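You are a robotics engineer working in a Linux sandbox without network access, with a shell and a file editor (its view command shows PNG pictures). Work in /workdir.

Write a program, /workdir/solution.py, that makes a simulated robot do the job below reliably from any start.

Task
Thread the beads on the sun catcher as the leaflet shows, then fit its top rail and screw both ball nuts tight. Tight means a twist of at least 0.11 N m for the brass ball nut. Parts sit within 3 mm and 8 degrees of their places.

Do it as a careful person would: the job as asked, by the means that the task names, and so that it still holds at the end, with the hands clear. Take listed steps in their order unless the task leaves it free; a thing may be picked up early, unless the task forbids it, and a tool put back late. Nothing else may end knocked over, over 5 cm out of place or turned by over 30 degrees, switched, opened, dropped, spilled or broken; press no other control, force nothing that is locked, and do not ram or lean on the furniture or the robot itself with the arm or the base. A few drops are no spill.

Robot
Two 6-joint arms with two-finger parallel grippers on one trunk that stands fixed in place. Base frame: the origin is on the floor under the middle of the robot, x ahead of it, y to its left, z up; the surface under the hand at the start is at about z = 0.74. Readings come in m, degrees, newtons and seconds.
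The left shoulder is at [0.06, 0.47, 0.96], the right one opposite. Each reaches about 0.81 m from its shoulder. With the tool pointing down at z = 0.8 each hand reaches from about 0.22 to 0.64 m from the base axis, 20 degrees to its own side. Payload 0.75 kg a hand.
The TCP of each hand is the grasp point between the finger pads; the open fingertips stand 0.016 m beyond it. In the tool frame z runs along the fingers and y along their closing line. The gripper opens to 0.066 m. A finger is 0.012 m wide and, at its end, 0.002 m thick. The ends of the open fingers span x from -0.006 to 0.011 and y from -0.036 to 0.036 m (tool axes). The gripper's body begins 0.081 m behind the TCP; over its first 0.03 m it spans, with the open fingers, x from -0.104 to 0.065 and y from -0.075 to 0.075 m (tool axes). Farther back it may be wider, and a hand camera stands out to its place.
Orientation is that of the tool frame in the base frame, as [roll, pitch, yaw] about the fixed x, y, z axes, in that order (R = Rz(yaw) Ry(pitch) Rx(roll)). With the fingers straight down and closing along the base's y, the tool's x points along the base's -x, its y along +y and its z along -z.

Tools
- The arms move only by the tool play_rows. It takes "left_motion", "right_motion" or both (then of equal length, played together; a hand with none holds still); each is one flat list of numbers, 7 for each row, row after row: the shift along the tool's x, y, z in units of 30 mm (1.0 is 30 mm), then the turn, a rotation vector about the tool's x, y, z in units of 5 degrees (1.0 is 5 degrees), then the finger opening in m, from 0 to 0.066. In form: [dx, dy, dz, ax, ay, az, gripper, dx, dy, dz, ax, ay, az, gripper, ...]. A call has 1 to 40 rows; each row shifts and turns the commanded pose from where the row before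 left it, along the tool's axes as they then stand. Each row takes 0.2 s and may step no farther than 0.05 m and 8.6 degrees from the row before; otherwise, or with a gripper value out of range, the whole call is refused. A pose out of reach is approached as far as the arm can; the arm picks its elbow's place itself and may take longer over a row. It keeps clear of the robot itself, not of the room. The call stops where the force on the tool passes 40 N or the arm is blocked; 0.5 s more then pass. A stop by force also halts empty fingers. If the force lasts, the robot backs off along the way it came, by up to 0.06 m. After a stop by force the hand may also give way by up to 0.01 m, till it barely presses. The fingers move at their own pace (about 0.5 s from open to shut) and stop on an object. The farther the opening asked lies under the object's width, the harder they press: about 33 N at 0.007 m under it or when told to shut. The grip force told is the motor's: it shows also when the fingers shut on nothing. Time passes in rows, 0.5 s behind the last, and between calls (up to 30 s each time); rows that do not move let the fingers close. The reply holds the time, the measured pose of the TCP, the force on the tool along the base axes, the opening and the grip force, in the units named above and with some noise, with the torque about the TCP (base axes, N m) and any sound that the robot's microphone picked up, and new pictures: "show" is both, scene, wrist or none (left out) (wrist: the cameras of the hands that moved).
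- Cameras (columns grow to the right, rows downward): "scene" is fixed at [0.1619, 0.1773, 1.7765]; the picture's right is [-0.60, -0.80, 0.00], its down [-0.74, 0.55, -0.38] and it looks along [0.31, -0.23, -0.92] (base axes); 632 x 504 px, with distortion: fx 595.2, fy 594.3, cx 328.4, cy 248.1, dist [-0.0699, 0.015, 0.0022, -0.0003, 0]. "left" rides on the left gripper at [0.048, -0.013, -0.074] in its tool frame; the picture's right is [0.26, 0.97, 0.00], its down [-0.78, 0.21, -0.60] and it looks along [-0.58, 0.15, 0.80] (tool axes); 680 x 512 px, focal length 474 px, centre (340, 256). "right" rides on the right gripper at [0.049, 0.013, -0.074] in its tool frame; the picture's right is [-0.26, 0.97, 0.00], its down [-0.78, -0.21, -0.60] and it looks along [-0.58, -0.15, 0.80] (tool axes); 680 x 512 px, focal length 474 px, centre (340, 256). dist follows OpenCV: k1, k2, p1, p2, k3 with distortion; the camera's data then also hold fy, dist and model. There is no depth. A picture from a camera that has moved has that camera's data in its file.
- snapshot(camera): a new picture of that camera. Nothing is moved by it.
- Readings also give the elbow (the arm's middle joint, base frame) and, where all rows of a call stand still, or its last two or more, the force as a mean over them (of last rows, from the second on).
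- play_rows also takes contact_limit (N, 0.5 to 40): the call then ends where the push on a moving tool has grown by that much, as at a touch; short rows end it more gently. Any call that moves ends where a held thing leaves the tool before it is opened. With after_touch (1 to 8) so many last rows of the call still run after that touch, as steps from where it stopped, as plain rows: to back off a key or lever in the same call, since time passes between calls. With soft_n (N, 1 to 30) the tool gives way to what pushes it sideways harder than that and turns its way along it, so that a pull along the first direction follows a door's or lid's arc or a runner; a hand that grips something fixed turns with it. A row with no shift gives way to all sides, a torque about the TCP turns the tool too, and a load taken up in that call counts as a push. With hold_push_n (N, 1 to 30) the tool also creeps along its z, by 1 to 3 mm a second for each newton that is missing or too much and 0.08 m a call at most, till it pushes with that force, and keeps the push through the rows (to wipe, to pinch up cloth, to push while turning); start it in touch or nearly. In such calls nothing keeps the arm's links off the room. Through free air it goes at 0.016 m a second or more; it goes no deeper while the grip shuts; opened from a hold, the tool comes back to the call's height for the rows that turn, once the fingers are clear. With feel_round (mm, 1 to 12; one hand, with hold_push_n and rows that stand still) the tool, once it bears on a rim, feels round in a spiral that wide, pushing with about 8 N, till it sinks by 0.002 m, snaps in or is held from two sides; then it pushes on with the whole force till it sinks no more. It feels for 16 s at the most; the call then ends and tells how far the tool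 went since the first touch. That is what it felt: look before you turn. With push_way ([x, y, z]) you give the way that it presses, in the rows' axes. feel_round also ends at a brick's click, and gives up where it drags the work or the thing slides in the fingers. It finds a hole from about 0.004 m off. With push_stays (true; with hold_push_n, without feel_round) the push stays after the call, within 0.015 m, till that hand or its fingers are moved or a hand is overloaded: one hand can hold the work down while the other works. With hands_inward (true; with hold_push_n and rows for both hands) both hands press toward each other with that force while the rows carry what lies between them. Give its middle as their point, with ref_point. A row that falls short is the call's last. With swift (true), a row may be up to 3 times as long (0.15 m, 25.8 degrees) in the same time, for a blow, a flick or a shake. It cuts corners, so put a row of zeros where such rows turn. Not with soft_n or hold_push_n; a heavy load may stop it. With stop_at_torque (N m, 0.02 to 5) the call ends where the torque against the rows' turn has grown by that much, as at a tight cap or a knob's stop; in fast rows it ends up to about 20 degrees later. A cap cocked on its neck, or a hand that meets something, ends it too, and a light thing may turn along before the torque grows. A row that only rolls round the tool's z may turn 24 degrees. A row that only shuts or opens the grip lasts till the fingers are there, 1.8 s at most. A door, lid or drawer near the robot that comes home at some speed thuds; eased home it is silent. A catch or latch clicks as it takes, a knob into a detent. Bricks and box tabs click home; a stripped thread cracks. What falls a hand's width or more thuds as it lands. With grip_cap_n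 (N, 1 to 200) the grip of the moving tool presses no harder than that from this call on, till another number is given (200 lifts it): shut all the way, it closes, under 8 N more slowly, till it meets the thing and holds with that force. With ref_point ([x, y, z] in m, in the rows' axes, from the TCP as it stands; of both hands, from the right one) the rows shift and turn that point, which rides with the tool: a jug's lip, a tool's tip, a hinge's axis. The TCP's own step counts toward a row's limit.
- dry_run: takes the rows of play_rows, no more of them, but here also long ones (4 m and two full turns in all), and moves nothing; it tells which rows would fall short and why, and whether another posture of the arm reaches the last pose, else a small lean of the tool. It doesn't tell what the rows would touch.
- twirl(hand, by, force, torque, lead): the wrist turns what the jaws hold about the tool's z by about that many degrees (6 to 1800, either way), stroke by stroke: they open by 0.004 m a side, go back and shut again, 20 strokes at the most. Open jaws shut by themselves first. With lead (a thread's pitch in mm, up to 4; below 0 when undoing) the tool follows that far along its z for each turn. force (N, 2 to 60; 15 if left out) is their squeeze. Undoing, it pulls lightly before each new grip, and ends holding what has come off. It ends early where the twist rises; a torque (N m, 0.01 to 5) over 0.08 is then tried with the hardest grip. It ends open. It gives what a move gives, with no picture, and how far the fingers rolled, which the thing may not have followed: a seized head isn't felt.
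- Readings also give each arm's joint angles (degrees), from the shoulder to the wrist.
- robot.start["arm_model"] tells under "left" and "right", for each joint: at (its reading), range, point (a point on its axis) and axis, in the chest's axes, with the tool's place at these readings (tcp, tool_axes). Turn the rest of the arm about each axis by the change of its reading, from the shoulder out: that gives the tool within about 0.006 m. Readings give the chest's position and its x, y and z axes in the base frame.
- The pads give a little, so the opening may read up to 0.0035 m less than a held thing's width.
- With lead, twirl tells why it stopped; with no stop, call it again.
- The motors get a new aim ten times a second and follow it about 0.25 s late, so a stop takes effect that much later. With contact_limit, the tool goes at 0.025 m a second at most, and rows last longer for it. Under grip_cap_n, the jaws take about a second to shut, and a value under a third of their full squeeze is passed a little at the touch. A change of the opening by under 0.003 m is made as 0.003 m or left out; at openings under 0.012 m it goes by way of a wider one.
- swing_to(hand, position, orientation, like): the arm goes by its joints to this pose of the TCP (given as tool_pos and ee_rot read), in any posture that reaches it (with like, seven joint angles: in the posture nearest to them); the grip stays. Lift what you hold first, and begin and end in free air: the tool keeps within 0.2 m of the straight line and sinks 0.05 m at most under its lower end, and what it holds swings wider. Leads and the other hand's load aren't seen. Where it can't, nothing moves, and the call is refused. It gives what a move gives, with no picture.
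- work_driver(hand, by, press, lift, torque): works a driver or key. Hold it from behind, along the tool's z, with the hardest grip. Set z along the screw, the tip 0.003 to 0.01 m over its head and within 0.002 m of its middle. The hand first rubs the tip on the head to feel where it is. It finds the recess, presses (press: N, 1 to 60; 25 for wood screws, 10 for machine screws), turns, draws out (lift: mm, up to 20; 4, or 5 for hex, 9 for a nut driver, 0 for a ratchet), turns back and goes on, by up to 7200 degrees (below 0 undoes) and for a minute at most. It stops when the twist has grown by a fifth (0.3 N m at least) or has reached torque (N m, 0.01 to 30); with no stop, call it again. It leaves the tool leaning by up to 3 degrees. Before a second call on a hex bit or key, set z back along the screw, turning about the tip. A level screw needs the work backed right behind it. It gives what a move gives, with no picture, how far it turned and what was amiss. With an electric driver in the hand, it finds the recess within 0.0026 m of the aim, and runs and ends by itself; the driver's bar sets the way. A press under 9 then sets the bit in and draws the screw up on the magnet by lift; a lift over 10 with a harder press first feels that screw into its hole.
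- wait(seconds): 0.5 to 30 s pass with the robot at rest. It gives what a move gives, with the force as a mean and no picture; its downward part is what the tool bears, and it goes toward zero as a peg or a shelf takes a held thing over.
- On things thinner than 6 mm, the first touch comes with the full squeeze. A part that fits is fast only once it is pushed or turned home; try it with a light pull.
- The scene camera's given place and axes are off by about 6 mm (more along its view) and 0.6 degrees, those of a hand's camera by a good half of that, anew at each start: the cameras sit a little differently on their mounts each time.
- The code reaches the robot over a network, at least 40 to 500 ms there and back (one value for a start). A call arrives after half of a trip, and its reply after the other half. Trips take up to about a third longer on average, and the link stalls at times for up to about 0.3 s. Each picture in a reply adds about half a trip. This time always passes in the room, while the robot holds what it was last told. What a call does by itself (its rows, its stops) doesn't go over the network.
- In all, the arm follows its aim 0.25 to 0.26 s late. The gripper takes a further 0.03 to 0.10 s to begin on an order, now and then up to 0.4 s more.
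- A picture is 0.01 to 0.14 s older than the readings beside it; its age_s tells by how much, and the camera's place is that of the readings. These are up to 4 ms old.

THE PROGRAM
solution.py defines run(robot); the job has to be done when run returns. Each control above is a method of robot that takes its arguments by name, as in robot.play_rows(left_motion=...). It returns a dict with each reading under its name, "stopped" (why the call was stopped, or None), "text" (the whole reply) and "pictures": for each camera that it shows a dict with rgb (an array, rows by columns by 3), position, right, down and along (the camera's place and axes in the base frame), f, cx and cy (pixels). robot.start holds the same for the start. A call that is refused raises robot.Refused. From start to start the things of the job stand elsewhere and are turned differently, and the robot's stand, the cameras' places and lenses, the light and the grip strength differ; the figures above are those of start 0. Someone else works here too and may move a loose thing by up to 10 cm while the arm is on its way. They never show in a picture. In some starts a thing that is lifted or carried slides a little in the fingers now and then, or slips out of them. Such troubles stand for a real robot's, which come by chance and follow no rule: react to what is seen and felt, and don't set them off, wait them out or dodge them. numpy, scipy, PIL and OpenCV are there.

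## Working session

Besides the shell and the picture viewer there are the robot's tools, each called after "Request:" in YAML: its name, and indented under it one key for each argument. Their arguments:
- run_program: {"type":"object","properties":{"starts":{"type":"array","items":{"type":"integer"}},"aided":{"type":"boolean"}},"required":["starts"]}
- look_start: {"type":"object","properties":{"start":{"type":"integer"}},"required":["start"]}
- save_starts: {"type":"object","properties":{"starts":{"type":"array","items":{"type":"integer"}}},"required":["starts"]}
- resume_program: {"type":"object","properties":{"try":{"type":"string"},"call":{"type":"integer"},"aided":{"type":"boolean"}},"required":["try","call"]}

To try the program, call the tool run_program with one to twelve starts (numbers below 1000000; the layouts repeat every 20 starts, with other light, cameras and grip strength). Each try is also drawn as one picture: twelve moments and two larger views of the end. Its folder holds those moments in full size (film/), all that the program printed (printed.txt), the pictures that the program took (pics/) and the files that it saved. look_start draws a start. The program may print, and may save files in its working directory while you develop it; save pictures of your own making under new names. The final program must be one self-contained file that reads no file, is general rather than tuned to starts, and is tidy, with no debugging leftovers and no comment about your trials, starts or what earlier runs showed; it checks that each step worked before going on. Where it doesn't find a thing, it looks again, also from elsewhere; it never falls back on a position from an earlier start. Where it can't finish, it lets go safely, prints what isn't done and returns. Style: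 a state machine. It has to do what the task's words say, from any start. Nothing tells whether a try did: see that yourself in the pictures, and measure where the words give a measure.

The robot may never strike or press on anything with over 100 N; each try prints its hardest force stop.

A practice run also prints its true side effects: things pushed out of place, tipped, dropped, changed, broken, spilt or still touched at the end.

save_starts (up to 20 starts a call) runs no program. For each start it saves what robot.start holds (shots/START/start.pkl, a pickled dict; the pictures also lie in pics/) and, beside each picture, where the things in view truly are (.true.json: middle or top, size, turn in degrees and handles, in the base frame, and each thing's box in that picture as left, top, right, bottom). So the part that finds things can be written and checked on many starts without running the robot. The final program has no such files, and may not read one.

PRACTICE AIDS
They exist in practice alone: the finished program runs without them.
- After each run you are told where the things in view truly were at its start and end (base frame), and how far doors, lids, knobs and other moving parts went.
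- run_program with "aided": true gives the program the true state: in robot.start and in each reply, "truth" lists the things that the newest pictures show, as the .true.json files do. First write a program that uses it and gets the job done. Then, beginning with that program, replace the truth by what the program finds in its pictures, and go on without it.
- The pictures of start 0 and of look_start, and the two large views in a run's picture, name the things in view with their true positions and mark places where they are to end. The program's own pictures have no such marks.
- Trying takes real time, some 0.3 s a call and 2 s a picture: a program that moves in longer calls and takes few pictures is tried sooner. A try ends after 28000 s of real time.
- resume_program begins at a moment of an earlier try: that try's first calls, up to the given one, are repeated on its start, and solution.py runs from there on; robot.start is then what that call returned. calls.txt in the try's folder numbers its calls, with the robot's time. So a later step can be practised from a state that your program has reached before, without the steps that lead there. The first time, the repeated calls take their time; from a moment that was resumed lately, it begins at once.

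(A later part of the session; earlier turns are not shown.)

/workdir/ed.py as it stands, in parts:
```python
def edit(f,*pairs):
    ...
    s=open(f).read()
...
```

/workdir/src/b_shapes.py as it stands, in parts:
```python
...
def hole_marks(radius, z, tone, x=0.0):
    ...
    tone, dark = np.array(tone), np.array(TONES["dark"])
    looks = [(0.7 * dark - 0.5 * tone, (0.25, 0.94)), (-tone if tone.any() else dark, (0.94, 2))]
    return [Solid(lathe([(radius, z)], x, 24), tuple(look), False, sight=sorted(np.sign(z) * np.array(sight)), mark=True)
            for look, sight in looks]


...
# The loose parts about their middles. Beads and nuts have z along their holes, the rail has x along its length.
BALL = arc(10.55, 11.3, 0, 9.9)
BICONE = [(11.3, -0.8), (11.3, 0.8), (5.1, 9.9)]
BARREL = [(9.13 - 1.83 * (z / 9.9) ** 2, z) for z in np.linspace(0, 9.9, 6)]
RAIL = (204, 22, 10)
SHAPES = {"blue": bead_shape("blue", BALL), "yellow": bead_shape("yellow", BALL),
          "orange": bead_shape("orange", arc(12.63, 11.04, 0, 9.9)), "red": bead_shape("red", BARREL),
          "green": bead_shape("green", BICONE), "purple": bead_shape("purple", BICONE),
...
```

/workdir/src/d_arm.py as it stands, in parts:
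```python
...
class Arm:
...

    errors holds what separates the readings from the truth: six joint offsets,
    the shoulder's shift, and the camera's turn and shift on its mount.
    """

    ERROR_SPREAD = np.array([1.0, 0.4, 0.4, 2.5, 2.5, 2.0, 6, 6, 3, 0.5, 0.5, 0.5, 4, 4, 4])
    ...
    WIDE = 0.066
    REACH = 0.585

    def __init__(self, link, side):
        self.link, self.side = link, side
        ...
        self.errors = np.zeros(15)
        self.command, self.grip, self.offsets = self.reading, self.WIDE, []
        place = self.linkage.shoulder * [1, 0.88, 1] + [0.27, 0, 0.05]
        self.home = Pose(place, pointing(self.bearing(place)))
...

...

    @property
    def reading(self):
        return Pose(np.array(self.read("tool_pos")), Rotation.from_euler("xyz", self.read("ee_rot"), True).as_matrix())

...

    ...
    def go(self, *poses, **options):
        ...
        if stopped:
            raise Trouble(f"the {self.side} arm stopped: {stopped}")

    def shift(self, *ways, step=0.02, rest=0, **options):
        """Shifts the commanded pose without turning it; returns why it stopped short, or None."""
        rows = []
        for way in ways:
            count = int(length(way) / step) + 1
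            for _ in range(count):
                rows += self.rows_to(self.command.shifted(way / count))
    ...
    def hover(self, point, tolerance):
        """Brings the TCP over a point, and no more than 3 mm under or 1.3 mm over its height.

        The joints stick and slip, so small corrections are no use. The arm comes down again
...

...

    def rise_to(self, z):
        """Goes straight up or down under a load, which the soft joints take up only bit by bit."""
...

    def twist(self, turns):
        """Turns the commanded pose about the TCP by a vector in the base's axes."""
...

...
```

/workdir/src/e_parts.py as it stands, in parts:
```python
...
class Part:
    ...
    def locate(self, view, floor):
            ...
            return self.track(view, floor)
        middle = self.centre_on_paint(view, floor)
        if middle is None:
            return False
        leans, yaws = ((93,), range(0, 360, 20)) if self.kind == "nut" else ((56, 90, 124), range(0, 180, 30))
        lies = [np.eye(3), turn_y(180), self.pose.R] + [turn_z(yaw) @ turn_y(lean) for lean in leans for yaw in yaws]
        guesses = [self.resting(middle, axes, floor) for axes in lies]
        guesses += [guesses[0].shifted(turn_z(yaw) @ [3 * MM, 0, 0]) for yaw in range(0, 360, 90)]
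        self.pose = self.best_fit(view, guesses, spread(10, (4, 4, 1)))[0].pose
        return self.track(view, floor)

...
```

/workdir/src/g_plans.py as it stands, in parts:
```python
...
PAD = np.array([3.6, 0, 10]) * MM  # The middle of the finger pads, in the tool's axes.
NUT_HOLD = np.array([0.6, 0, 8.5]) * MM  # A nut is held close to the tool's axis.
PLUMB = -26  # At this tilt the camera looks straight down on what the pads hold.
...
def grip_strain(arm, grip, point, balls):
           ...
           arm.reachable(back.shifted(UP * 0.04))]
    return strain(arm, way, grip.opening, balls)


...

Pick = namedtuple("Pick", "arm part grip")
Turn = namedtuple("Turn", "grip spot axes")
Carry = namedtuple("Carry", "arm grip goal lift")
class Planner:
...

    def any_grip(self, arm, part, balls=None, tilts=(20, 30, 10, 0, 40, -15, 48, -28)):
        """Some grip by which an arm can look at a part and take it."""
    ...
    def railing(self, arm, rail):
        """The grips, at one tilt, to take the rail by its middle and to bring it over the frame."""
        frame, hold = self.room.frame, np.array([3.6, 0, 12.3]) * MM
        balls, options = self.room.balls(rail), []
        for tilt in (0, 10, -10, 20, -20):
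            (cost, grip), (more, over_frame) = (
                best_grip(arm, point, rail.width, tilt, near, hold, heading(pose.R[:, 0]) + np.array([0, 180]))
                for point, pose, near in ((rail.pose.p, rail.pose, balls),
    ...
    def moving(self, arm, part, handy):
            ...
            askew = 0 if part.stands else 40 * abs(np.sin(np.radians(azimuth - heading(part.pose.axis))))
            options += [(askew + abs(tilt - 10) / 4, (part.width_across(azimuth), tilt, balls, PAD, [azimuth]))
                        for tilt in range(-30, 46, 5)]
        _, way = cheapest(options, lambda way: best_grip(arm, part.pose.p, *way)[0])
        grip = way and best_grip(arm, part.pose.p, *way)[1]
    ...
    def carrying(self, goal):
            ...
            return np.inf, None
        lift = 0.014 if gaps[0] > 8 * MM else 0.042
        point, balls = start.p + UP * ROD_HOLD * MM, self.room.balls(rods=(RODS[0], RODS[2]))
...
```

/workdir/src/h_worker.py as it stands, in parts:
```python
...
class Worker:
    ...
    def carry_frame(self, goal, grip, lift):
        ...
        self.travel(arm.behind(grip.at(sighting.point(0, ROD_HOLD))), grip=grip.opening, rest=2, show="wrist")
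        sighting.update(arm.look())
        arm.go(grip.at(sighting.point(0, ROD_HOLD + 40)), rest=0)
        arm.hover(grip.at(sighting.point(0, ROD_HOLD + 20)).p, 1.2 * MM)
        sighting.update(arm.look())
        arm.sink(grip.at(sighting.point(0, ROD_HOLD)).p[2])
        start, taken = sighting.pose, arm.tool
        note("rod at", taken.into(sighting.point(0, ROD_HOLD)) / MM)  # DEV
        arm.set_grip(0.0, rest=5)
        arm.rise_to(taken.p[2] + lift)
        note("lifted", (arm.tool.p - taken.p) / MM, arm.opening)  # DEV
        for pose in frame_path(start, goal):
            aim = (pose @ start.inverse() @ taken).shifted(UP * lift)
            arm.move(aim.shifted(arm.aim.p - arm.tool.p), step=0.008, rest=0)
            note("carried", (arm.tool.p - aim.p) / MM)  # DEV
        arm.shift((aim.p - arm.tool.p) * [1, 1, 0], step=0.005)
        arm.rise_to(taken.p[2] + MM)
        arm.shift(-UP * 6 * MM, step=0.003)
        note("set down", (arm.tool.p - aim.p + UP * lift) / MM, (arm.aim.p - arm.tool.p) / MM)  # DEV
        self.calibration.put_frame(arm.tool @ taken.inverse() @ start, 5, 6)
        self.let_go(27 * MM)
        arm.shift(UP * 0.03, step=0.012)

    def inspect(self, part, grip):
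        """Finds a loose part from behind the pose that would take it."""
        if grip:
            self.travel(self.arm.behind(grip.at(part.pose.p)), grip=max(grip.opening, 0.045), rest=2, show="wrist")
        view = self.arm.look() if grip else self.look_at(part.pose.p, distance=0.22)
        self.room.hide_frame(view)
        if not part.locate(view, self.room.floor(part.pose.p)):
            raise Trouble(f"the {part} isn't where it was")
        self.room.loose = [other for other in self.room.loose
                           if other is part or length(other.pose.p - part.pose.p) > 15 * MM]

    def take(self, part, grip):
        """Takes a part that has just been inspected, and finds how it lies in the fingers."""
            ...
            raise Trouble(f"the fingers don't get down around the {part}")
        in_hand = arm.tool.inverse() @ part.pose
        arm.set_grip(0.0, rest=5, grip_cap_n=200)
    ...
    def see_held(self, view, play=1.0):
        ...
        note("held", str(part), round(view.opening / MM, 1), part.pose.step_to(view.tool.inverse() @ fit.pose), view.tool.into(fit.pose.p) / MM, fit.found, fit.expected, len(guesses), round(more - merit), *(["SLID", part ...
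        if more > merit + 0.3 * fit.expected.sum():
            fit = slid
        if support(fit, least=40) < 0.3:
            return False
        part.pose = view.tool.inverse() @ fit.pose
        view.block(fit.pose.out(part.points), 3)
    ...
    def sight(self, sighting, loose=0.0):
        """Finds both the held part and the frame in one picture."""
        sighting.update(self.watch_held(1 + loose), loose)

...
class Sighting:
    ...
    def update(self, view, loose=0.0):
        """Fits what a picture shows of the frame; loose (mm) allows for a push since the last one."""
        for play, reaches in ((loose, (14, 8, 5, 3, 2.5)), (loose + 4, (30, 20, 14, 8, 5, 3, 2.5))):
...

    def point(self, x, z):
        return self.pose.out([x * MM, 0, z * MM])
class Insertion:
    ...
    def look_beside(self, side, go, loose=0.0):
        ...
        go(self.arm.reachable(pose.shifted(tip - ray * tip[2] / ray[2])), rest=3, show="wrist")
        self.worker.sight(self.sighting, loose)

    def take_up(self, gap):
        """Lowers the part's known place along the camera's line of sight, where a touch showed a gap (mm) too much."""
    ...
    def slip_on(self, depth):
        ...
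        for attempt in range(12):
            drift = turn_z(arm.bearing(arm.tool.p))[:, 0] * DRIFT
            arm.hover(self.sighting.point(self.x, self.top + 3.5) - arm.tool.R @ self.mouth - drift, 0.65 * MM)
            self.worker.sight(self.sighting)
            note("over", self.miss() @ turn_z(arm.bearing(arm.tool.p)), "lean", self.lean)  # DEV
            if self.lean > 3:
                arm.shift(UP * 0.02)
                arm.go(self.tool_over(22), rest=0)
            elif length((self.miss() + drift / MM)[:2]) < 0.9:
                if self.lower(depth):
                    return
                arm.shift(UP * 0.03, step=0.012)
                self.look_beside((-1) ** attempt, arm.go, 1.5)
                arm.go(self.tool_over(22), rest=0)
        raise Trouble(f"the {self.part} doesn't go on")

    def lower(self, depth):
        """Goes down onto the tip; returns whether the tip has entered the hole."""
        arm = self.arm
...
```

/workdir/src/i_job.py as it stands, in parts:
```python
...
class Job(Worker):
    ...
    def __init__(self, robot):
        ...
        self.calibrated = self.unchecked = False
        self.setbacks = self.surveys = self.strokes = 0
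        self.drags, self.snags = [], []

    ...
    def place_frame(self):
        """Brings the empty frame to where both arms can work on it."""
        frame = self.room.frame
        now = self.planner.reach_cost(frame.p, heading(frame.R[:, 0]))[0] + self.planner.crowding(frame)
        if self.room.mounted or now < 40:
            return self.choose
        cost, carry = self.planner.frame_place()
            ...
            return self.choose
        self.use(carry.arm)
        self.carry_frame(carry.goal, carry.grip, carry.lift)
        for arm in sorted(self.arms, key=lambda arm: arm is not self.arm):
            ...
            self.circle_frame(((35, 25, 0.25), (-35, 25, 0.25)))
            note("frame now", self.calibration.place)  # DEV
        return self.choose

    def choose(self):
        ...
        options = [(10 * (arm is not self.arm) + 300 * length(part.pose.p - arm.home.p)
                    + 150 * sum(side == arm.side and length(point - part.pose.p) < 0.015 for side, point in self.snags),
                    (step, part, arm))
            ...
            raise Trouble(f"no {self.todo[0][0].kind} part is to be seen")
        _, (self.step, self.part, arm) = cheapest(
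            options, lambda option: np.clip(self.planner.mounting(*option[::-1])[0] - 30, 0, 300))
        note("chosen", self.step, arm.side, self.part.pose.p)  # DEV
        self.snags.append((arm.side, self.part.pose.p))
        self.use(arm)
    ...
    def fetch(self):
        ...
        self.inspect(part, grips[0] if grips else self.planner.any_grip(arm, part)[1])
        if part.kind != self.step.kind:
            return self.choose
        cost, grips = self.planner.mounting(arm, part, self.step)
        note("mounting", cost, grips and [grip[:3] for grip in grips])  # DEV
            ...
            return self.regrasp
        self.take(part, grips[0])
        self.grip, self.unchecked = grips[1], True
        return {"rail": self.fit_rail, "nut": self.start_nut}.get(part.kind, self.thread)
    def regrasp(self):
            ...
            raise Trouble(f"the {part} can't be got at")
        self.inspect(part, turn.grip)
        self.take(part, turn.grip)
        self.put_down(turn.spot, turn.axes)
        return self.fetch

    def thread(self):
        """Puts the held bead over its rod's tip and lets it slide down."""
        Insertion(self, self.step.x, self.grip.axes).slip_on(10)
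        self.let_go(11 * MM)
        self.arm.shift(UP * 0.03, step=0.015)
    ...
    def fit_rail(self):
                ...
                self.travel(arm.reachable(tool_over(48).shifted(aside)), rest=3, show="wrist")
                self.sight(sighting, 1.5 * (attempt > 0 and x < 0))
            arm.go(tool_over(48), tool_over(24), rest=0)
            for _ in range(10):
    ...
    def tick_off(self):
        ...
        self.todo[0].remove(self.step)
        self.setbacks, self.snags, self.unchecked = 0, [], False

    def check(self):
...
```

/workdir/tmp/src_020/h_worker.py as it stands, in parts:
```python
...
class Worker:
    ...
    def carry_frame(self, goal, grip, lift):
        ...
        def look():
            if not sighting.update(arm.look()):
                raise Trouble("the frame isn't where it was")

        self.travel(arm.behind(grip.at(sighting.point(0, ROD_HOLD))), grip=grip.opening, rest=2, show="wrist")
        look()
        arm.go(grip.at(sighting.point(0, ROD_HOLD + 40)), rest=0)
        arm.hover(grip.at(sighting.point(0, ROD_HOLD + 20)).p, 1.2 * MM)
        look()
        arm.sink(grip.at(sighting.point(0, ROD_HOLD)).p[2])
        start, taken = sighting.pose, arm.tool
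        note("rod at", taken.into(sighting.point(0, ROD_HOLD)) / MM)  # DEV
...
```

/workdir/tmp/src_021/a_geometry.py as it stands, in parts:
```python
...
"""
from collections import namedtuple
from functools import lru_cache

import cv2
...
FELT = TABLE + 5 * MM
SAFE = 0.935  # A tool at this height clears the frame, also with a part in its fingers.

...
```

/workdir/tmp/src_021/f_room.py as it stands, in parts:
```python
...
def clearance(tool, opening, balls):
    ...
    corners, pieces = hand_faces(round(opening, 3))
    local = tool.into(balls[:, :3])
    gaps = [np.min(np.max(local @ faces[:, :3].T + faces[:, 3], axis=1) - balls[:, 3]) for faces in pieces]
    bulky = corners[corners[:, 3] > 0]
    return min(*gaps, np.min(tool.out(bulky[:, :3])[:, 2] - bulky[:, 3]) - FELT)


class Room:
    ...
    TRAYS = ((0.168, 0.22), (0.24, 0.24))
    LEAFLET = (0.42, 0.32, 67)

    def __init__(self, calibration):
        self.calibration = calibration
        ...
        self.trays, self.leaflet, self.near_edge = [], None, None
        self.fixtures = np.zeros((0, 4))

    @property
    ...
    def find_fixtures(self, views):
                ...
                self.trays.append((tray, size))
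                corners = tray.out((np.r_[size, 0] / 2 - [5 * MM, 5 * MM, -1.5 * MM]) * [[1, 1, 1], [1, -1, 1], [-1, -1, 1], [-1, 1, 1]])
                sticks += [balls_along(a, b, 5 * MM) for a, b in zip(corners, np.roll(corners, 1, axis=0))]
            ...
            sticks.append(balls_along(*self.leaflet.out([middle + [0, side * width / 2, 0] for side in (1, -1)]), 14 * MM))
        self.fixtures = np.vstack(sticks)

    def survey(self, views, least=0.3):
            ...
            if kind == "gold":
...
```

```bash
cd /workdir && python - <<'E'
from lib import *
for name in ['021_start0','021_start5','021_start8','022_start1','022_start2','022_start5']:
    R=Run(name); L=[]
    for i,e in enumerate(R.log):
        if 'hover' in e['stack']:
            side='left' if 'left_motion' in e['args'] else 'right'
            L.append((e['reply'][side+'_contact_force'][2],i,e['stack'][-4] if len(e['stack'])>4 else ''))
    l=np.array([x[0] for x in L]); print(name,len(l),np.percentile(l,[1,25,50,75,95,99]),[(a,b,c) for a,b,c in L if a>3.5])
E
```

```text
021_start0 151 [-0.4  0.5  0.9  1.3  2.1  5. ] [(5.3, 99, 'slip_on'), (6.1, 187, 'slip_on'), (4.7, 227, 'slip_on'), (3.8, 241, 'slip_on')]
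021_start5 124 [-0.55  0.4   0.75  1.32  3.48  5.74] [(6.4, 116, 'slip_on'), (5.9, 149, 'slip_on'), (3.9, 190, 'slip_on'), (3.7, 192, 'slip_on'), (5.2, 214, 'slip_on'), (4.0, 231, 'slip_on')]
021_start8 112 [-0.18  0.57  0.9   1.5   4.69  5.1 ] [(3.9, 81, 'slip_on'), (4.6, 92, 'slip_on'), (3.9, 149, 'slip_on'), (6.2, 162, 'slip_on'), (3.8, 165, 'slip_on'), (3.8, 189, 'slip_on'), (5.1, 191, 'slip_on'), (4.4, 207, 'slip_on'), (5.1, 208, 'slip_on'), (5.0, 210, 'slip_on'), (4.8, 228, 'slip_on'), (5.0, 229, 'slip_on'), (4.4, 243, 'slip_on')]
022_start1 334 [-0.43  0.6   1.15  2.3   9.93 11.33] [(6.0, 100, 'slip_on'), (4.7, 135, 'slip_on'), (4.6, 197, 'slip_on'), (6.0, 214, 'slip_on'), (4.4, 224, 'slip_on'), (4.2, 225, 'slip_on'), (4.8, 226, 'slip_on'), (4.3, 230, 'slip_on'), (6.4, 494, 'slip_on'), (8.3, 495, 'slip_on'), (7.9, 496, 'slip_on'), (8.0, 498, 'slip_on'), (8.7, 502, 'slip_on'), (10.8, 503, 'slip_on'), (7.1, 504, 'slip_on'), (9.3, 507, 'slip_on'), (10.9, 510, 'slip_on'), (11.8, 512, 'slip_on'), (8.5, 513, 'slip_on'), (11.4, 514, 'slip_on'), (11.9, 516, 'slip_on'), (10.4, 517, 'slip_on'), (11.2, 520, 'slip_on'), (10.1, 522, 'slip_on'), (10.9, 524, 'slip_on'), (9.6, 527, 'slip_on'), (8.8, 528, 'slip_on'), (9.4, 531, 'slip_on'), (9.8, 534, 'slip_on'), (7.9, 539, 'slip_on'), (8.7, 540, 'slip_on'), (10.8, 544, 'slip_on'), (9.3, 546, 'slip_on'), (10.2, 549, 'slip_on'), (10.0, 550, 'slip_on'), (5.6, 551, 'slip_on'), (9.9, 555, 'slip_on'), (10.3, 557, 'slip_on'), (8.6, 560, 'slip_on'), (9.6, 561, 'slip_on'), (8.6, 563, 'slip_on'), (9.4, 567, 'slip_on'), (10.3, 569, 'slip_on'), (9.7, 572, 'slip_on'), (9.3, 574, 'slip_on'), (8.0, 575, 'slip_on'), (11.2, 576, 'slip_on'), (8.9, 579, 'slip_on'), (9.6, 583, 'slip_on'), (7.2, 588, 'slip_on'), (8.6, 590, 'slip_on'), (9.1, 591, 'slip_on'),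 (8.1, 593, 'slip_on'), (9.8, 597, 'slip_on'), (8.2, 604, 'slip_on'), (8.7, 607, 'slip_on'), (9.1, 608, 'slip_on'), (10.6, 609, 'slip_on'), (7.5, 611, 'slip_on'), (8.2, 612, 'slip_on'), (9.9, 613, 'slip_on'), (9.5, 617, 'slip_on'), (8.2, 622, 'slip_on'), (8.5, 625, 'slip_on'), (8.8, 632, 'slip_on'), (8.6, 638, 'slip_on'), (4.6, 666, 'slip_on'), (5.7, 695, 'slip_on'), (24.6, 781, 'take')]
022_start2 154 [-0.3   0.53  1.    1.7   9.6  10.94] [(4.4, 132, 'slip_on'), (4.2, 133, 'slip_on'), (5.6, 396, 'take'), (5.4, 397, 'take'), (6.8, 398, 'take'), (5.0, 399, 'take'), (6.7, 400, 'take'), (7.9, 401, 'take'), (9.5, 402, 'take'), (9.5, 403, 'take'), (10.3, 404, 'take'), (10.8, 405, 'take'), (10.3, 406, 'take'), (11.1, 407, 'take'), (11.1, 408, 'take'), (10.4, 409, 'take'), (10.1, 410, 'take'), (9.8, 411, 'take')]
022_start5 163 [-0.44  0.6   0.9   1.4   3.75  5.97] [(5.7, 122, 'slip_on'), (6.4, 151, 'slip_on'), (4.1, 185, 'slip_on'), (5.5, 187, 'slip_on'), (4.0, 337, 'slip_on'), (8.8, 370, 'slip_on'), (3.8, 432, 'slip_on'), (4.2, 520, 'slip_on'), (3.8, 522, 'slip_on')]
```

```bash
cd /workdir && cp -r src tmp/src_022 && cat > tmp/e.py <<'E'
from ed import edit
edit('a_geometry.py',
 ("SAFE = 0.935", "SAFE = 0.945"),
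 ("from collections import namedtuple\n", "from collections import namedtuple\nfrom contextlib import contextmanager\n"),
 ("    @property\n    def axis(self):", "    def is_near(self, other, distance, angle):\n        step = self.step_to(other)\n        return length(step[:3]) < angle and length(step[3:]) * MM < distance\n\n    @property\n    def axis(self):"))
edit('b_shapes.py',
 ("""    looks = [(0.7 * dark - 0.5 * tone, (0.25, 0.94)), (-tone if tone.any() else dark, (0.94, 2))]
    return [Solid(lathe([(radius, z)], x, 24), tuple(look), False, sight=sorted(np.sign(z) * np.array(sight)), mark=True)
            for look, sight in looks]""",
  """    looks = [(0.7 * dark - 0.5 * tone, (0.25, 0.94), radius), (-tone if tone.any() else dark, (0.94, 2), radius + 0.12)]
    return [Solid(lathe([(r, z)], x, 24), tuple(look), False, sight=sorted(np.sign(z) * np.array(sight)), mark=True)
            for look, sight, r in looks]"""),
 ("arc(10.55, 11.3", "arc(10.6, 11.3"), ("[(11.3, -0.8), (11.3, 0.8)", "[(11.38, -0.8), (11.38, 0.8)"),
 ("(9.13 - 1.83", "(9.17 - 1.83"), ("arc(12.63,", "arc(12.67,"))
edit('d_arm.py',
 ("        self.command, self.grip, self.offsets = self.reading, self.WIDE, []\n",
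  "        self.command, self.grip = self.reading, self.WIDE\n        self.offsets, self.snags = [], []\n"),
 ("    the shoulder's shift, and the camera's turn and shift on its mount.\n",
  "    the shoulder's shift, and the camera's turn and shift on its mount.\n    snags holds the tool poses at which something has just failed.\n"),
 ('''no more than 3 mm under or 1.3 mm over its height.
''', '''no more than 3 mm under or 1.3 mm over its height; returns whether it met something.
'''),
 ("""                raise Trouble(f"the {self.side} arm stopped: {stopped}")
            self.offsets.append(((self.tool.p - self.command.p) @ axes, turning))
        note("hover", attempt, miss / MM)  # DEV
""", """                raise Trouble(f"the {self.side} arm stopped: {stopped}")
            if self.load > self.TOUCH:
                note("hover touch", attempt, (self.tool.p - point) @ axes / MM, self.load)  # DEV
                return True
            self.offsets.append(((self.tool.p - self.command.p) @ axes, turning))
        note("hover", attempt, miss / MM)  # DEV
        return False
"""),
 ("    REACH = 0.585\n", "    REACH = 0.585\n    TOUCH = 4.5  # Going down through free air, the force that is read stays under this.\n"),
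 (("    def rise_to(self, z):", "    def twist(self"), '''    def strain_to(self, z):
        """Goes straight up or down to a height under a load, which the soft joints take up only bit by bit."""
        sense = np.sign(z - self.tool.p[2])
        for _ in range(16):
            way = (z - self.tool.p[2]) * sense
            if way < MM or self.shift(UP * sense * np.clip(way, 4 * MM, 12 * MM), step=0.004):
                break

'''))
edit('e_parts.py',
 ("""        middle = self.centre_on_paint(view, floor)
        if middle is None:
            return False
""", """        middle = self.centre_on_paint(view, floor)
        if middle is None:
            return self.track(view, floor)
"""),
 ("""for yaw in range(0, 360, 90)]
""", """for yaw in range(0, 360, 90)]
        guesses += [self.resting(self.pose.p, self.pose.R, floor)]
"""))
edit('f_room.py',
 ("        self.fixtures = np.zeros((0, 4))\n",
  "        self.fixtures = np.vstack([balls_along([x, -0.6, z], [x, 0.6, z], 0.025) for x, z in self.STAND])\n"),
 ("    LEAFLET = (0.42, 0.32, 67)\n", "    LEAFLET = (0.42, 0.32, 67)\n    STAND = ((0.14, 0.82), (0.172, 0.82), (0.172, 0.785))  # x and z just inside the robot's own stand\n"),
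 ("[5 * MM, 5 * MM, -1.5 * MM]", "[4 * MM, 4 * MM, MM]"),
 ("self.fixtures = np.vstack(sticks)", "self.fixtures = np.vstack([self.fixtures, *sticks])"))
edit('g_plans.py',
 ("NUT_HOLD =", "TIPS = np.array([3.6, 0, 12.5]) * MM  # A shallow hold, which keeps the fingers over a tray's rim.\nNUT_HOLD ="),
 ("    return strain(arm, way, grip.opening, balls)\n",
  "    return strain(arm, way, grip.opening, balls) + 60 * sum(pose.is_near(snag, 0.03, 17) for snag in arm.snags)\n"),
 ('Pick = namedtuple("Pick", "arm part grip")\n', ''),
 ("        frame, hold = self.room.frame, np.array([3.6, 0, 12.3]) * MM\n        balls, options = self.room.balls(rail), []\n",
  "        frame, balls, options = self.room.frame, self.room.balls(rail), []\n"),
 ("near, hold, heading", "near, TIPS, heading"),
 ("""            options += [(askew + abs(tilt - 10) / 4, (part.width_across(azimuth), tilt, balls, PAD, [azimuth]))
                        for tilt in range(-30, 46, 5)]
""", """            options += [(askew + abs(tilt - 10) / 4 + cost, (part.width_across(azimuth), tilt, balls, hold, [azimuth]))
                        for tilt in range(-30, 46, 5) for hold, cost in ((PAD, 0), (TIPS, 30))]
"""),
 ("lift = 0.014 if gaps[0] > 8 * MM else 0.042", "lift = 0.016 if gaps[0] > 8 * MM else 0.042"),
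 ("""    def any_grip(self, arm, part, balls=None""", '''    def handling(self, arm, part, step):
        """The cost of using an arm and a part for a step, also where the part would first have to be moved."""
        cost = self.mounting(arm, part, step)[0]
        if cost < np.inf:
            return np.clip(cost - 30, 0, 300)
        return 300 + min(self.any_grip(arm, part, self.room.balls(part)[:1])[0], 700)

    def any_grip(self, arm, part, balls=None'''))
edit('h_worker.py',
 (('''        arm.set_grip(0.0, rest=5)
        arm.rise_to''', '''    def inspect(self'''), '''        arm.set_grip(0.0, rest=5)
        arm.strain_to(taken.p[2] + lift)
        note("lifted", (arm.tool.p - taken.p) / MM, arm.opening)  # DEV
        for pose in frame_path(start, goal):
            aim = (pose @ start.inverse() @ taken).shifted(UP * lift)
            if arm.opening < 1.5 * MM or arm.move(aim.shifted(arm.aim.p - arm.tool.p), step=0.008, rest=0):
                break
            note("carried", (arm.tool.p - aim.p) / MM, arm.opening / MM)  # DEV
        if arm.opening > 1.5 * MM:
            arm.strain_to(taken.p[2] + MM)
            arm.shift(-UP * 6 * MM, step=0.003)
        note("set down", (arm.tool.p - aim.p + UP * lift) / MM, (arm.aim.p - arm.tool.p) / MM, arm.opening / MM)  # DEV
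        self.calibration.put_frame(arm.tool @ taken.inverse() @ start, 5, 6)
        self.let_go(27 * MM)
        arm.shift(UP * 0.03, step=0.012)

    @contextmanager
    def trying(self, pose):
        """Marks a tool pose as one to avoid if the work at it fails."""
        try:
            yield
        except Trouble:
            self.arm.snags.append(pose)
            raise

'''),
 (('''    def take(self, part, grip):''', '''        in_hand = arm.tool'''), '''    def reach_round(self, part, grip):
        """Brings the open fingers down around a loose part."""
        arm, floor = self.arm, self.room.floor(part.pose.p)
        if not arm.aim.is_near(arm.behind(grip.at(part.pose.p)), 0.02, 7):
            self.inspect(part, grip)
        over = UP * (part.pose.out(part.points)[:, 2].max() - part.pose.p[2] + 10 * MM)
        arm.go(grip.at(part.pose.p + over + UP * 0.02), grip=grip.opening, rest=0)
        for _ in range(3):
            if arm.hover(grip.at(part.pose.p + over).p, 1.3 * MM):
                raise Trouble(f"something is in the way of the {part}")
            if not part.track(arm.look(), floor):
                raise Trouble(f"the {part} isn't where it was")
            miss = (arm.tool.out(grip.hold) - part.pose.p) @ turn_z(grip.azimuth)
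            if abs(miss[0]) < 2 * MM and abs(miss[1]) < 1.5 * MM:
                break
        arm.sink(grip.at(part.pose.p).p[2])
        left = arm.tool.p[2] - grip.at(part.pose.p).p[2]
        note("grasp", str(part), grip[:3], "at", arm.tool.into(part.pose.p) / MM, "left", left / MM)  # DEV
        if left > 15 * MM - grip.hold[2]:
            raise Trouble(f"the fingers don't get down around the {part}")

    def take(self, part, grip):
        """Takes a loose part, and finds how it lies in the fingers."""
        arm = self.arm
        self.reach_round(part, grip)
'''),
 ("""        if more > merit + 0.3 * fit.expected.sum():
            fit = slid
""", """        if more > merit + 0.3 * fit.expected.sum():
            ray = unit(before.p - view.camera.p)
            farther = (slid.pose.p - before.p) @ ray
            fit = slid._replace(pose=slid.pose.shifted(-ray * farther * (part.kind != "rail" and farther < 2.5 * MM)))
"""),
 ('''        """Finds both the held part and the frame in one picture."""
        sighting.update(''', '''        """Finds both the held part and the frame in one picture; returns whether the frame was found."""
        return sighting.update('''),
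 (('''        """Fits what a picture shows of the frame;''', '''    def point(self'''), '''        """Fits what a picture shows of the frame; returns whether it is there. loose (mm) allows for a push."""
        def fit_from(play, reaches, along=0.0):
            covariance = self.covariance + spread((0.08 + 0.2 * loose, 0.08 + 0.2 * loose, 0.08 + 0.4 * play),
                                                  (0.25 + play, 0.25 + play, 0.25 + 0.3 * loose))
            start = self.pose.shifted(self.pose.R[:, 0] * along * MM)
            return fit_shape(view, self.room.calibration.shape, self.pose, covariance, reaches, start, 3.0), covariance

        brass = slice(1, None)
        fit, covariance = fit_from(loose, (14, 8, 5, 3, 2.5))
        if fit.expected.sum() < 15:
            return True
        if support(fit) < 0.5 or (fit.expected[brass].sum() > 15 and support(fit, brass) < 0.45):
            others = [fit_from(loose + 4, (30, 20, 14, 8, 5, 3, 2.5))]
            others += [fit_from(loose + 4, (10, 6, 4, 2.5), along) for along in (3, -3, 6, -6, 10, -10)]
            other = max(others, key=lambda pair: support(pair[0]) + support(pair[0], brass))
            note("frame doubt", fit.found[:8], other[0].found[:8], other[0].expected[:8], self.pose.step_to(other[0].pose))  # DEV
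            if support(other[0]) > 0.5 and (support(fit) < 0.5 or support(other[0], brass) > support(fit, brass) + 0.25):
                fit, covariance = other
        note("frame", self.room.frame.step_to(fit.pose), fit.found[:8], fit.expected[:8], pose=fit.pose, shape=[tuple(s) for s in self.room.calibration.shape])  # DEV
        if support(fit) < 0.5:
            return False
        self.pose, self.covariance = fit.pose, np.linalg.inv(np.linalg.inv(covariance) + fit.info)
        return True

'''),
 ("""        sighting.update(arm.look())
        arm.go(grip.at(sighting.point(0, ROD_HOLD + 40)), rest=0)
        arm.hover(grip.at(sighting.point(0, ROD_HOLD + 20)).p, 1.2 * MM)
        sighting.update(arm.look())
""", """        if not sighting.update(arm.look()):
            raise Trouble("the frame isn't where it was")
        arm.go(grip.at(sighting.point(0, ROD_HOLD + 40)), rest=0)
        for _ in range(3):
            arm.hover(grip.at(sighting.point(0, ROD_HOLD + 20)).p, 1.0 * MM)
            if not sighting.update(arm.look()):
                raise Trouble("the frame isn't where it was")
            if length((arm.tool.out(grip.hold) - sighting.point(0, ROD_HOLD))[:2]) < 1.5 * MM:
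                break
"""),
 ("""        self.worker.sight(self.sighting, loose)

    def take_up""", """        if not self.worker.sight(self.sighting, loose):
            raise Trouble("the frame isn't where it was")

    def take_up"""),
 (('''            drift = turn_z(arm.bearing''', '''        raise Trouble(f"the {self.part} doesn't go on")'''), '''            drift = turn_z(arm.bearing(arm.tool.p))[:, 0] * DRIFT
            if arm.hover(self.sighting.point(self.x, self.top + 5) - arm.tool.R @ self.mouth - drift, 0.65 * MM):
                self.take_up(np.clip(self.miss()[2] - 0.3, 0, 3))
            elif self.worker.sight(self.sighting):
                note("over", self.miss() @ turn_z(arm.bearing(arm.tool.p)), "lean", self.lean)  # DEV
                if self.lean > 3:
                    arm.shift(UP * 0.02)
                    arm.go(self.tool_over(22), rest=0)
                    continue
                if length((self.miss() + drift / MM)[:2]) > 0.9:
                    continue
                if self.lower(depth):
                    return
            arm.shift(UP * 0.03, step=0.012)
            self.look_beside((-1) ** attempt, arm.go, 1.5)
            arm.go(self.tool_over(22), rest=0)
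'''))
edit('i_job.py',
 ("self.setbacks = self.surveys = self.strokes = 0", "self.setbacks = self.surveys = self.carries = self.strokes = 0"),
 ('''"""Brings the empty frame to''', '''"""Brings the frame to'''),
 ("        if self.room.mounted or now < 40:\n", "        if now < (300 if self.room.mounted else 40) or self.carries > 4:\n"),
 ("        self.use(carry.arm)\n", "        self.carries += 1\n        self.use(carry.arm)\n"),
 ("""            note("frame now", self.calibration.place)  # DEV
        return self.choose
""", """            note("frame now", self.calibration.place)  # DEV
        return self.choose if self.room.frame.is_near(carry.goal, 0.015, 10) else self.place_frame
"""),
 ("""        _, (self.step, self.part, arm) = cheapest(
            options, lambda option: np.clip(self.planner.mounting(*option[::-1])[0] - 30, 0, 300))
""", """        _, (self.step, self.part, arm) = cheapest(options, lambda option: self.planner.handling(*option[::-1]))
"""),
 ("""        if part.kind != self.step.kind:
            return self.choose
""", ""),
 ("        self.take(part, grips[0])\n", "        with self.trying(grips[0].at(part.pose.p)):\n            self.take(part, grips[0])\n"),
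 ("""        self.inspect(part, turn.grip)
        self.take(part, turn.grip)
        self.put_down(turn.spot, turn.axes)
""", """        with self.trying(turn.grip.at(part.pose.p)):
            self.take(part, turn.grip)
            self.put_down(turn.spot, turn.axes)
"""),
 ("""        Insertion(self, self.step.x, self.grip.axes).slip_on(10)
""", """        with self.trying(self.grip.at(self.room.frame.out([self.step.x * MM, 0, ROD_TOP * MM]))):
            Insertion(self, self.step.x, self.grip.axes).slip_on(10)
"""),
 ("""                self.sight(sighting, 1.5 * (attempt > 0 and x < 0))
""", """                if not self.sight(sighting, 1.5 * (attempt > 0 and x < 0)):
                    raise Trouble("the frame isn't where it was")
"""),
 ("        self.setbacks, self.snags, self.unchecked = 0, [], False\n",
  "        self.setbacks, self.unchecked = 0, False\n        self.tried, self.left.snags, self.right.snags = [], [], []\n"),
 ("self.drags, self.snags = [], []", "self.drags, self.tried = [], []"),
 ("for side, point in self.snags)", "for side, point in self.tried)"),
 ("self.snags.append((arm.side", "self.tried.append((arm.side"))
E
python tmp/e.py 2>&1 | tail -3 || true; PYTHONPATH=. python tmp/e.py; python build.py dev; grep -n "rise_to" src/*.py
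```

```text
2195 linesTraceback (most recent call last):
  File "/workdir/tmp/e.py", line 2, in <module>
    edit('a_geometry.py',
    ~~~~^^^^^^^^^^^^^^^^^
     ("SAFE = 0.935", "SAFE = 0.945"),
     ^^^^^^^^^^^^^^^^^^^^^^^^^^^^^^^^^
     ("from collections import namedtuple\n", "from collections import namedtuple\nfrom contextlib import contextmanager\n"),
     ^^^^^^^^^^^^^^^^^^^^^^^^^^^^^^^^^^^^^^^^^^^^^^^^^^^^^^^^^^^^^^^^^^^^^^^^^^^^^^^^^^^^^^^^^^^^^^^^^^^^^^^^^^^^^^^^^^^^^^^^
     ("    @property\n    def axis(self):", "    def is_near(self, other, distance, angle):\n        step = self.step_to(other)\n        return length(step[:3]) < angle and length(step[3:]) * MM < distance\n\n    @property\n    def axis(self):"))
     ^^^^^^^^^^^^^^^^^^^^^^^^^^^^^^^^^^^^^^^^^^^^^^^^^^^^^^^^^^^^^^^^^^^^^^^^^^^^^^^^^^^^^^^^^^^^^^^^^^^^^^^^^^^^^^^^^^^^^^^^^^^^^^^^^^^^^^^^^^^^^^^^^^^^^^^^^^^^^^^^^^^^^^^^^^^^^^^^^^^^^^^^^^^^^^^^^^^^^^^^^^^^^^^^^^^^^^^^^^^^^^^^^^^^^^^^^^^^^^^^^
  File "/workdir/ed.py", line 8, in edit
    assert a in s,(f,a); s=s.replace(a,b)
           ^^^^^^
AssertionError: ('/workdir/src/a_geometry.py', 'SAFE = 0.935')
```

```bash
cd /workdir && cat > tmp/e.py <<'E'
from ed import edit
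edit('g_plans.py',
 ("        return 300 + min(self.any_grip(arm, part, self.room.balls(part)[:1])[0], 700)\n",
  "        beyond = length((part.pose.p - arm.linkage.shoulder)[:2]) > 0.68\n        return 300 + min(self.any_grip(arm, part)[0], 300) + 1000 * beyond\n"))
E
python tmp/e.py; python build.py dev; python - <<'E'
from lib import *
R=Run('022_start2')
print([(i,R.log[i]['reply']['right_opening']) for i in range(50,72)])
R,job,st=load_job('022_start2',466)
room=job.room; old=room.fixtures
room.fixtures=np.vstack([Room(job.calibration).fixtures, old])
rim=(old[:,3]<0.006); old[rim,2]=TABLE+5*MM
room.fixtures=np.vstack([Room(job.calibration).fixtures, old])
for a in job.arms: a.snags=[]
R.at(466); part=job.part; part.pose=upright([.4157,.241,.7549]); t=time.time()
print(job.planner.mounting(job.left,part,job.step))
print(job.planner.moving(job.left,part,lambda p: job.planner.mounting(job.left,p,job.step)),time.time()-t)
R,job,st=load_job('022_start5',677); VERBOSE[0]=True
for a,b in ((677,678),(698,699),(720,721)):
    nut=Part('nut',unplain([n for i,w,n in R.noted('track') if i==a][0]['pose'])); v=R.view(b); job.room.hide_frame(v); print(nut.locate(v,FELT))
E
```

```text
2196 lines
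[(50, 0.0216), (51, 0.0035), (52, 0.0035), (53, 0.0035), (54, 0.0035), (55, 0.0035), (56, 0.0035), (57, 0.0035), (58, 0.0035), (59, 0.0037), (60, 0.0037), (61, 0.0), (62, 0.0), (63, 0.0), (64, 0.0), (65, 0.0), (66, 0.0), (67, 0.0), (68, 0.0), (69, 0.0), (70, 0.0), (71, 0.0271)]
(inf, None)
(np.float64(112.26178318376049), Turn(grip=Grip(azimuth=np.float64(330.0), tilt=0, opening=np.float64(0.03676), hold=array([0.  , 0.  , 0.01])), spot=array([0.43, 0.31, 0.75]), axes=array([[ 0.99,  0.11,  0.  ],
       [ 0.11, -0.99,  0.  ],
       [ 0.  ,  0.  , -1.  ]]))) 35.74720549583435
track nut [ 412.31 -293.06  754.07] 87 [37. 23.  0.  0.] [59 25  0  0]
True
track nut [ 411.9  -293.84  754.07] 87 [37. 22.  0.  0.] [58 25  0  0]
True
track nut [ 411.78 -293.63  754.04] 88 [38. 22.  0.  0.] [57 25  0  0]
True
```

```bash
cd /workdir && cat > tmp/e.py <<'E'
from ed import edit
edit('f_room.py',
 ("""    local = tool.into(balls[:, :3])
    gaps = [np.min(np.max(local @ faces[:, :3].T + faces[:, 3], axis=1) - balls[:, 3]) for faces in pieces]
""", """    local = tool.into(balls[:, :3])
    near = np.all((local > corners[:, :3].min(axis=0) - 0.04) & (local < corners[:, :3].max(axis=0) + 0.04), axis=1)
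    local, radii = local[near], balls[near, 3]
    gaps = [np.min(np.max(local @ faces[:, :3].T + faces[:, 3], axis=1) - radii, initial=1.0) for faces in pieces]
"""),
 ("""                kind = "nut" if np.median""", """                note("gold", np.median(plan.hue[plan.painted(kind) & (away < 10 * MM)]), np.median(plan.saturation[plan.painted(kind) & (away < 10 * MM)]), np.median(plan.value[plan.painted(kind) & (away < 10 * MM)]), density.max())  # DEV
                kind = "nut" if np.median"""))
E
python tmp/e.py; python build.py dev; cat t8.py | head -30; python - <<'E'
from lib import *
import lib
G=[]
def note(tag,*w,**d):
    if tag=='gold': G.append(np.round(w,2).tolist())
lib.note=note
for name in sorted(glob.glob('runs/01[12]_start*'))+sorted(glob.glob('runs/02[12]_start*')):
    name=name[5:]; R=Run(name)
    if name[:3] in ('011','012'): idx=[i for i,w,d in R.noted('survey')]
    else:
        end=R.noted('surveyed')[0][0]; idx=[i for i in range(end+1) if 'survey' in R.log[i]['stack'] and R.log[i]['reply']['pictures']]
    views=[R.view(i,idx[-1]) for i in idx]; room=Room(R.cal); G.clear()
    try: room.survey(views)
    except Trouble as t: print(t)
    print(name,len(room.loose),sorted(G))
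E
```

```text
2199 lines
from lib import *
ims=[]
for name,pt in (('012_start12',(.42,-.16)),('012_start15',(.502,.284))):
    R=Run(name); room=Room(R.cal)
    V=[R.view(i) for i,_,_ in R.noted('survey')]
    for v in V: room.hide_frame(v)
    P=Plan(V,.753); 
    for paint in ('gold','red'):
        d=P.density(paint)*(length(P.grid[...,:2]-pt)<.03); print(name,paint,d.max())
    for v in V:
        px=v.project(np.r_[pt,.753])
        if np.all((px>0)&(px<v.size)): ims.append(overlay(v,[],2,(px,50)))
mont(ims,'tmp/m.png',6,1)
011_start0 18 [[38.130001068115234, 0.7400000095367432, 0.6100000143051147, 0.7300000190734863], [38.40999984741211, 0.7400000095367432, 0.5600000023841858, 0.6899999976158142], [43.939998626708984, 0.7799999713897705, 0.7699999809265137, 0.7099999785423279], [44.650001525878906, 0.7799999713897705, 0.7699999809265137, 0.8199999928474426], [44.959999084472656, 0.7799999713897705, 0.7699999809265137, 0.7599999904632568]]
011_start1 18 [[37.79999923706055, 0.7599999904632568, 0.6200000047683716, 0.6800000071525574], [38.099998474121094, 0.7599999904632568, 0.6299999952316284, 0.7400000095367432], [43.470001220703125, 0.7799999713897705, 0.7300000190734863, 0.7300000190734863], [44.790000915527344, 0.800000011920929, 0.7900000214576721, 0.8199999928474426], [45.63999938964844, 0.7799999713897705, 0.8299999833106995, 0.8199999928474426]]Traceback (most recent call last):
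  File "<stdin>", line 13, in <module>
  File "/workdir/src/f_room.py", line 126, in survey
    self.find_fixtures(views)
    ~~~~~~~~~~~~~~~~~~^^^^^^^
  File "/workdir/src/f_room.py", line 96, in find_fixtures
    plan = Plan(views, TABLE + 6 * MM)
  File "/workdir/src/c_vision.py", line 195, in __init__
    self.r, self.g, self.b = np.moveaxis(colours, -1, 0)
    ^^^^^^^^^^^^^^^^^^^^^^
ValueError: not enough values to unpack (expected 3, got 0)
```

```bash
cd /workdir && python - <<'E'
from lib import *
import lib
G=[]
def note(tag,*w,**d):
    if tag=='gold': G.append(round(float(w[0]),1))
lib.note=note
for name in sorted(glob.glob('runs/01[12]_start*'))+sorted(glob.glob('runs/02[12]_start*')):
    name=name[5:]; R=Run(name)
    if name[:3] in ('011','012'): idx=[i for i,w,d in R.noted('survey')]
    else:
        end=R.noted('surveyed')[0][0]; idx=[i for i in range(end+1) if 'survey' in R.log[i]['stack'] and R.log[i]['reply']['pictures']]
    if not idx: continue
    views=[R.view(i,idx[-1]) for i in idx]; room=Room(R.cal); G.clear()
    try: room.survey(views)
    except Trouble as t: print(t)
    print(name,len(room.loose),sorted(G))
E
```

```text
011_start0 18 [38.1, 38.4, 43.9, 44.6, 45.0]
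011_start1 18 [37.8, 38.1, 43.5, 44.8, 45.6]
011_start3 18 [37.5, 37.7, 44.0, 44.1, 44.3]
011_start4 18 [38.3, 39.4, 44.3, 44.5, 45.9]
011_start5 18 [38.2, 38.9, 44.1, 44.4, 44.7]
011_start6 18 [38.6, 39.3, 43.8, 44.3, 45.4]
011_start7 18 [38.0, 38.7, 43.5, 44.2, 46.2]
011_start8 17 [38.0, 44.3, 44.6, 44.8]
011_start9 18 [38.0, 39.3, 44.0, 44.8, 45.2]
012_start10 18 [37.7, 37.9, 44.3, 44.8, 45.9]
012_start11 18 [37.2, 38.9, 45.2, 45.3, 45.7]
012_start12 18 [37.6, 37.7, 44.9, 45.9, 47.2]
012_start13 18 [38.0, 38.3, 45.1, 45.3, 46.2]
012_start14 18 [38.3, 38.6, 44.8, 45.2, 45.4]
012_start15 18 [38.2, 38.5, 43.4, 43.7, 45.1]
012_start16 18 [38.4, 38.4, 42.7, 44.0, 44.5]
012_start17 18 [38.3, 38.6, 43.8, 45.1, 46.6]
012_start18 18 [37.8, 38.5, 43.3, 44.7, 44.9]
012_start2 18 [37.7, 38.3, 44.6, 44.8, 44.9]
012_start5 18 [37.0, 37.5, 44.4, 45.0, 45.5]
012_start8 18 [37.7, 38.1, 44.6, 44.6, 45.7]
021_start0 18 [38.3, 39.1, 43.2, 44.4, 45.3]
021_start5 18 [37.2, 37.9, 44.8, 45.0, 45.2]
021_start8 18 [37.9, 38.0, 44.4, 44.6, 45.8]
022_start1 18 [37.9, 38.6, 43.9, 45.1, 45.3]
022_start2 18 [38.0, 38.0, 44.0, 44.6, 44.8]
022_start5 18 [37.0, 38.2, 44.6, 44.9, 45.9]
```

```bash
cd /workdir && sed -i 's/< 41.5 else/< 41 else/; /note("gold"/d' src/f_room.py && python build.py dev
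```

```text
2198 lines
```

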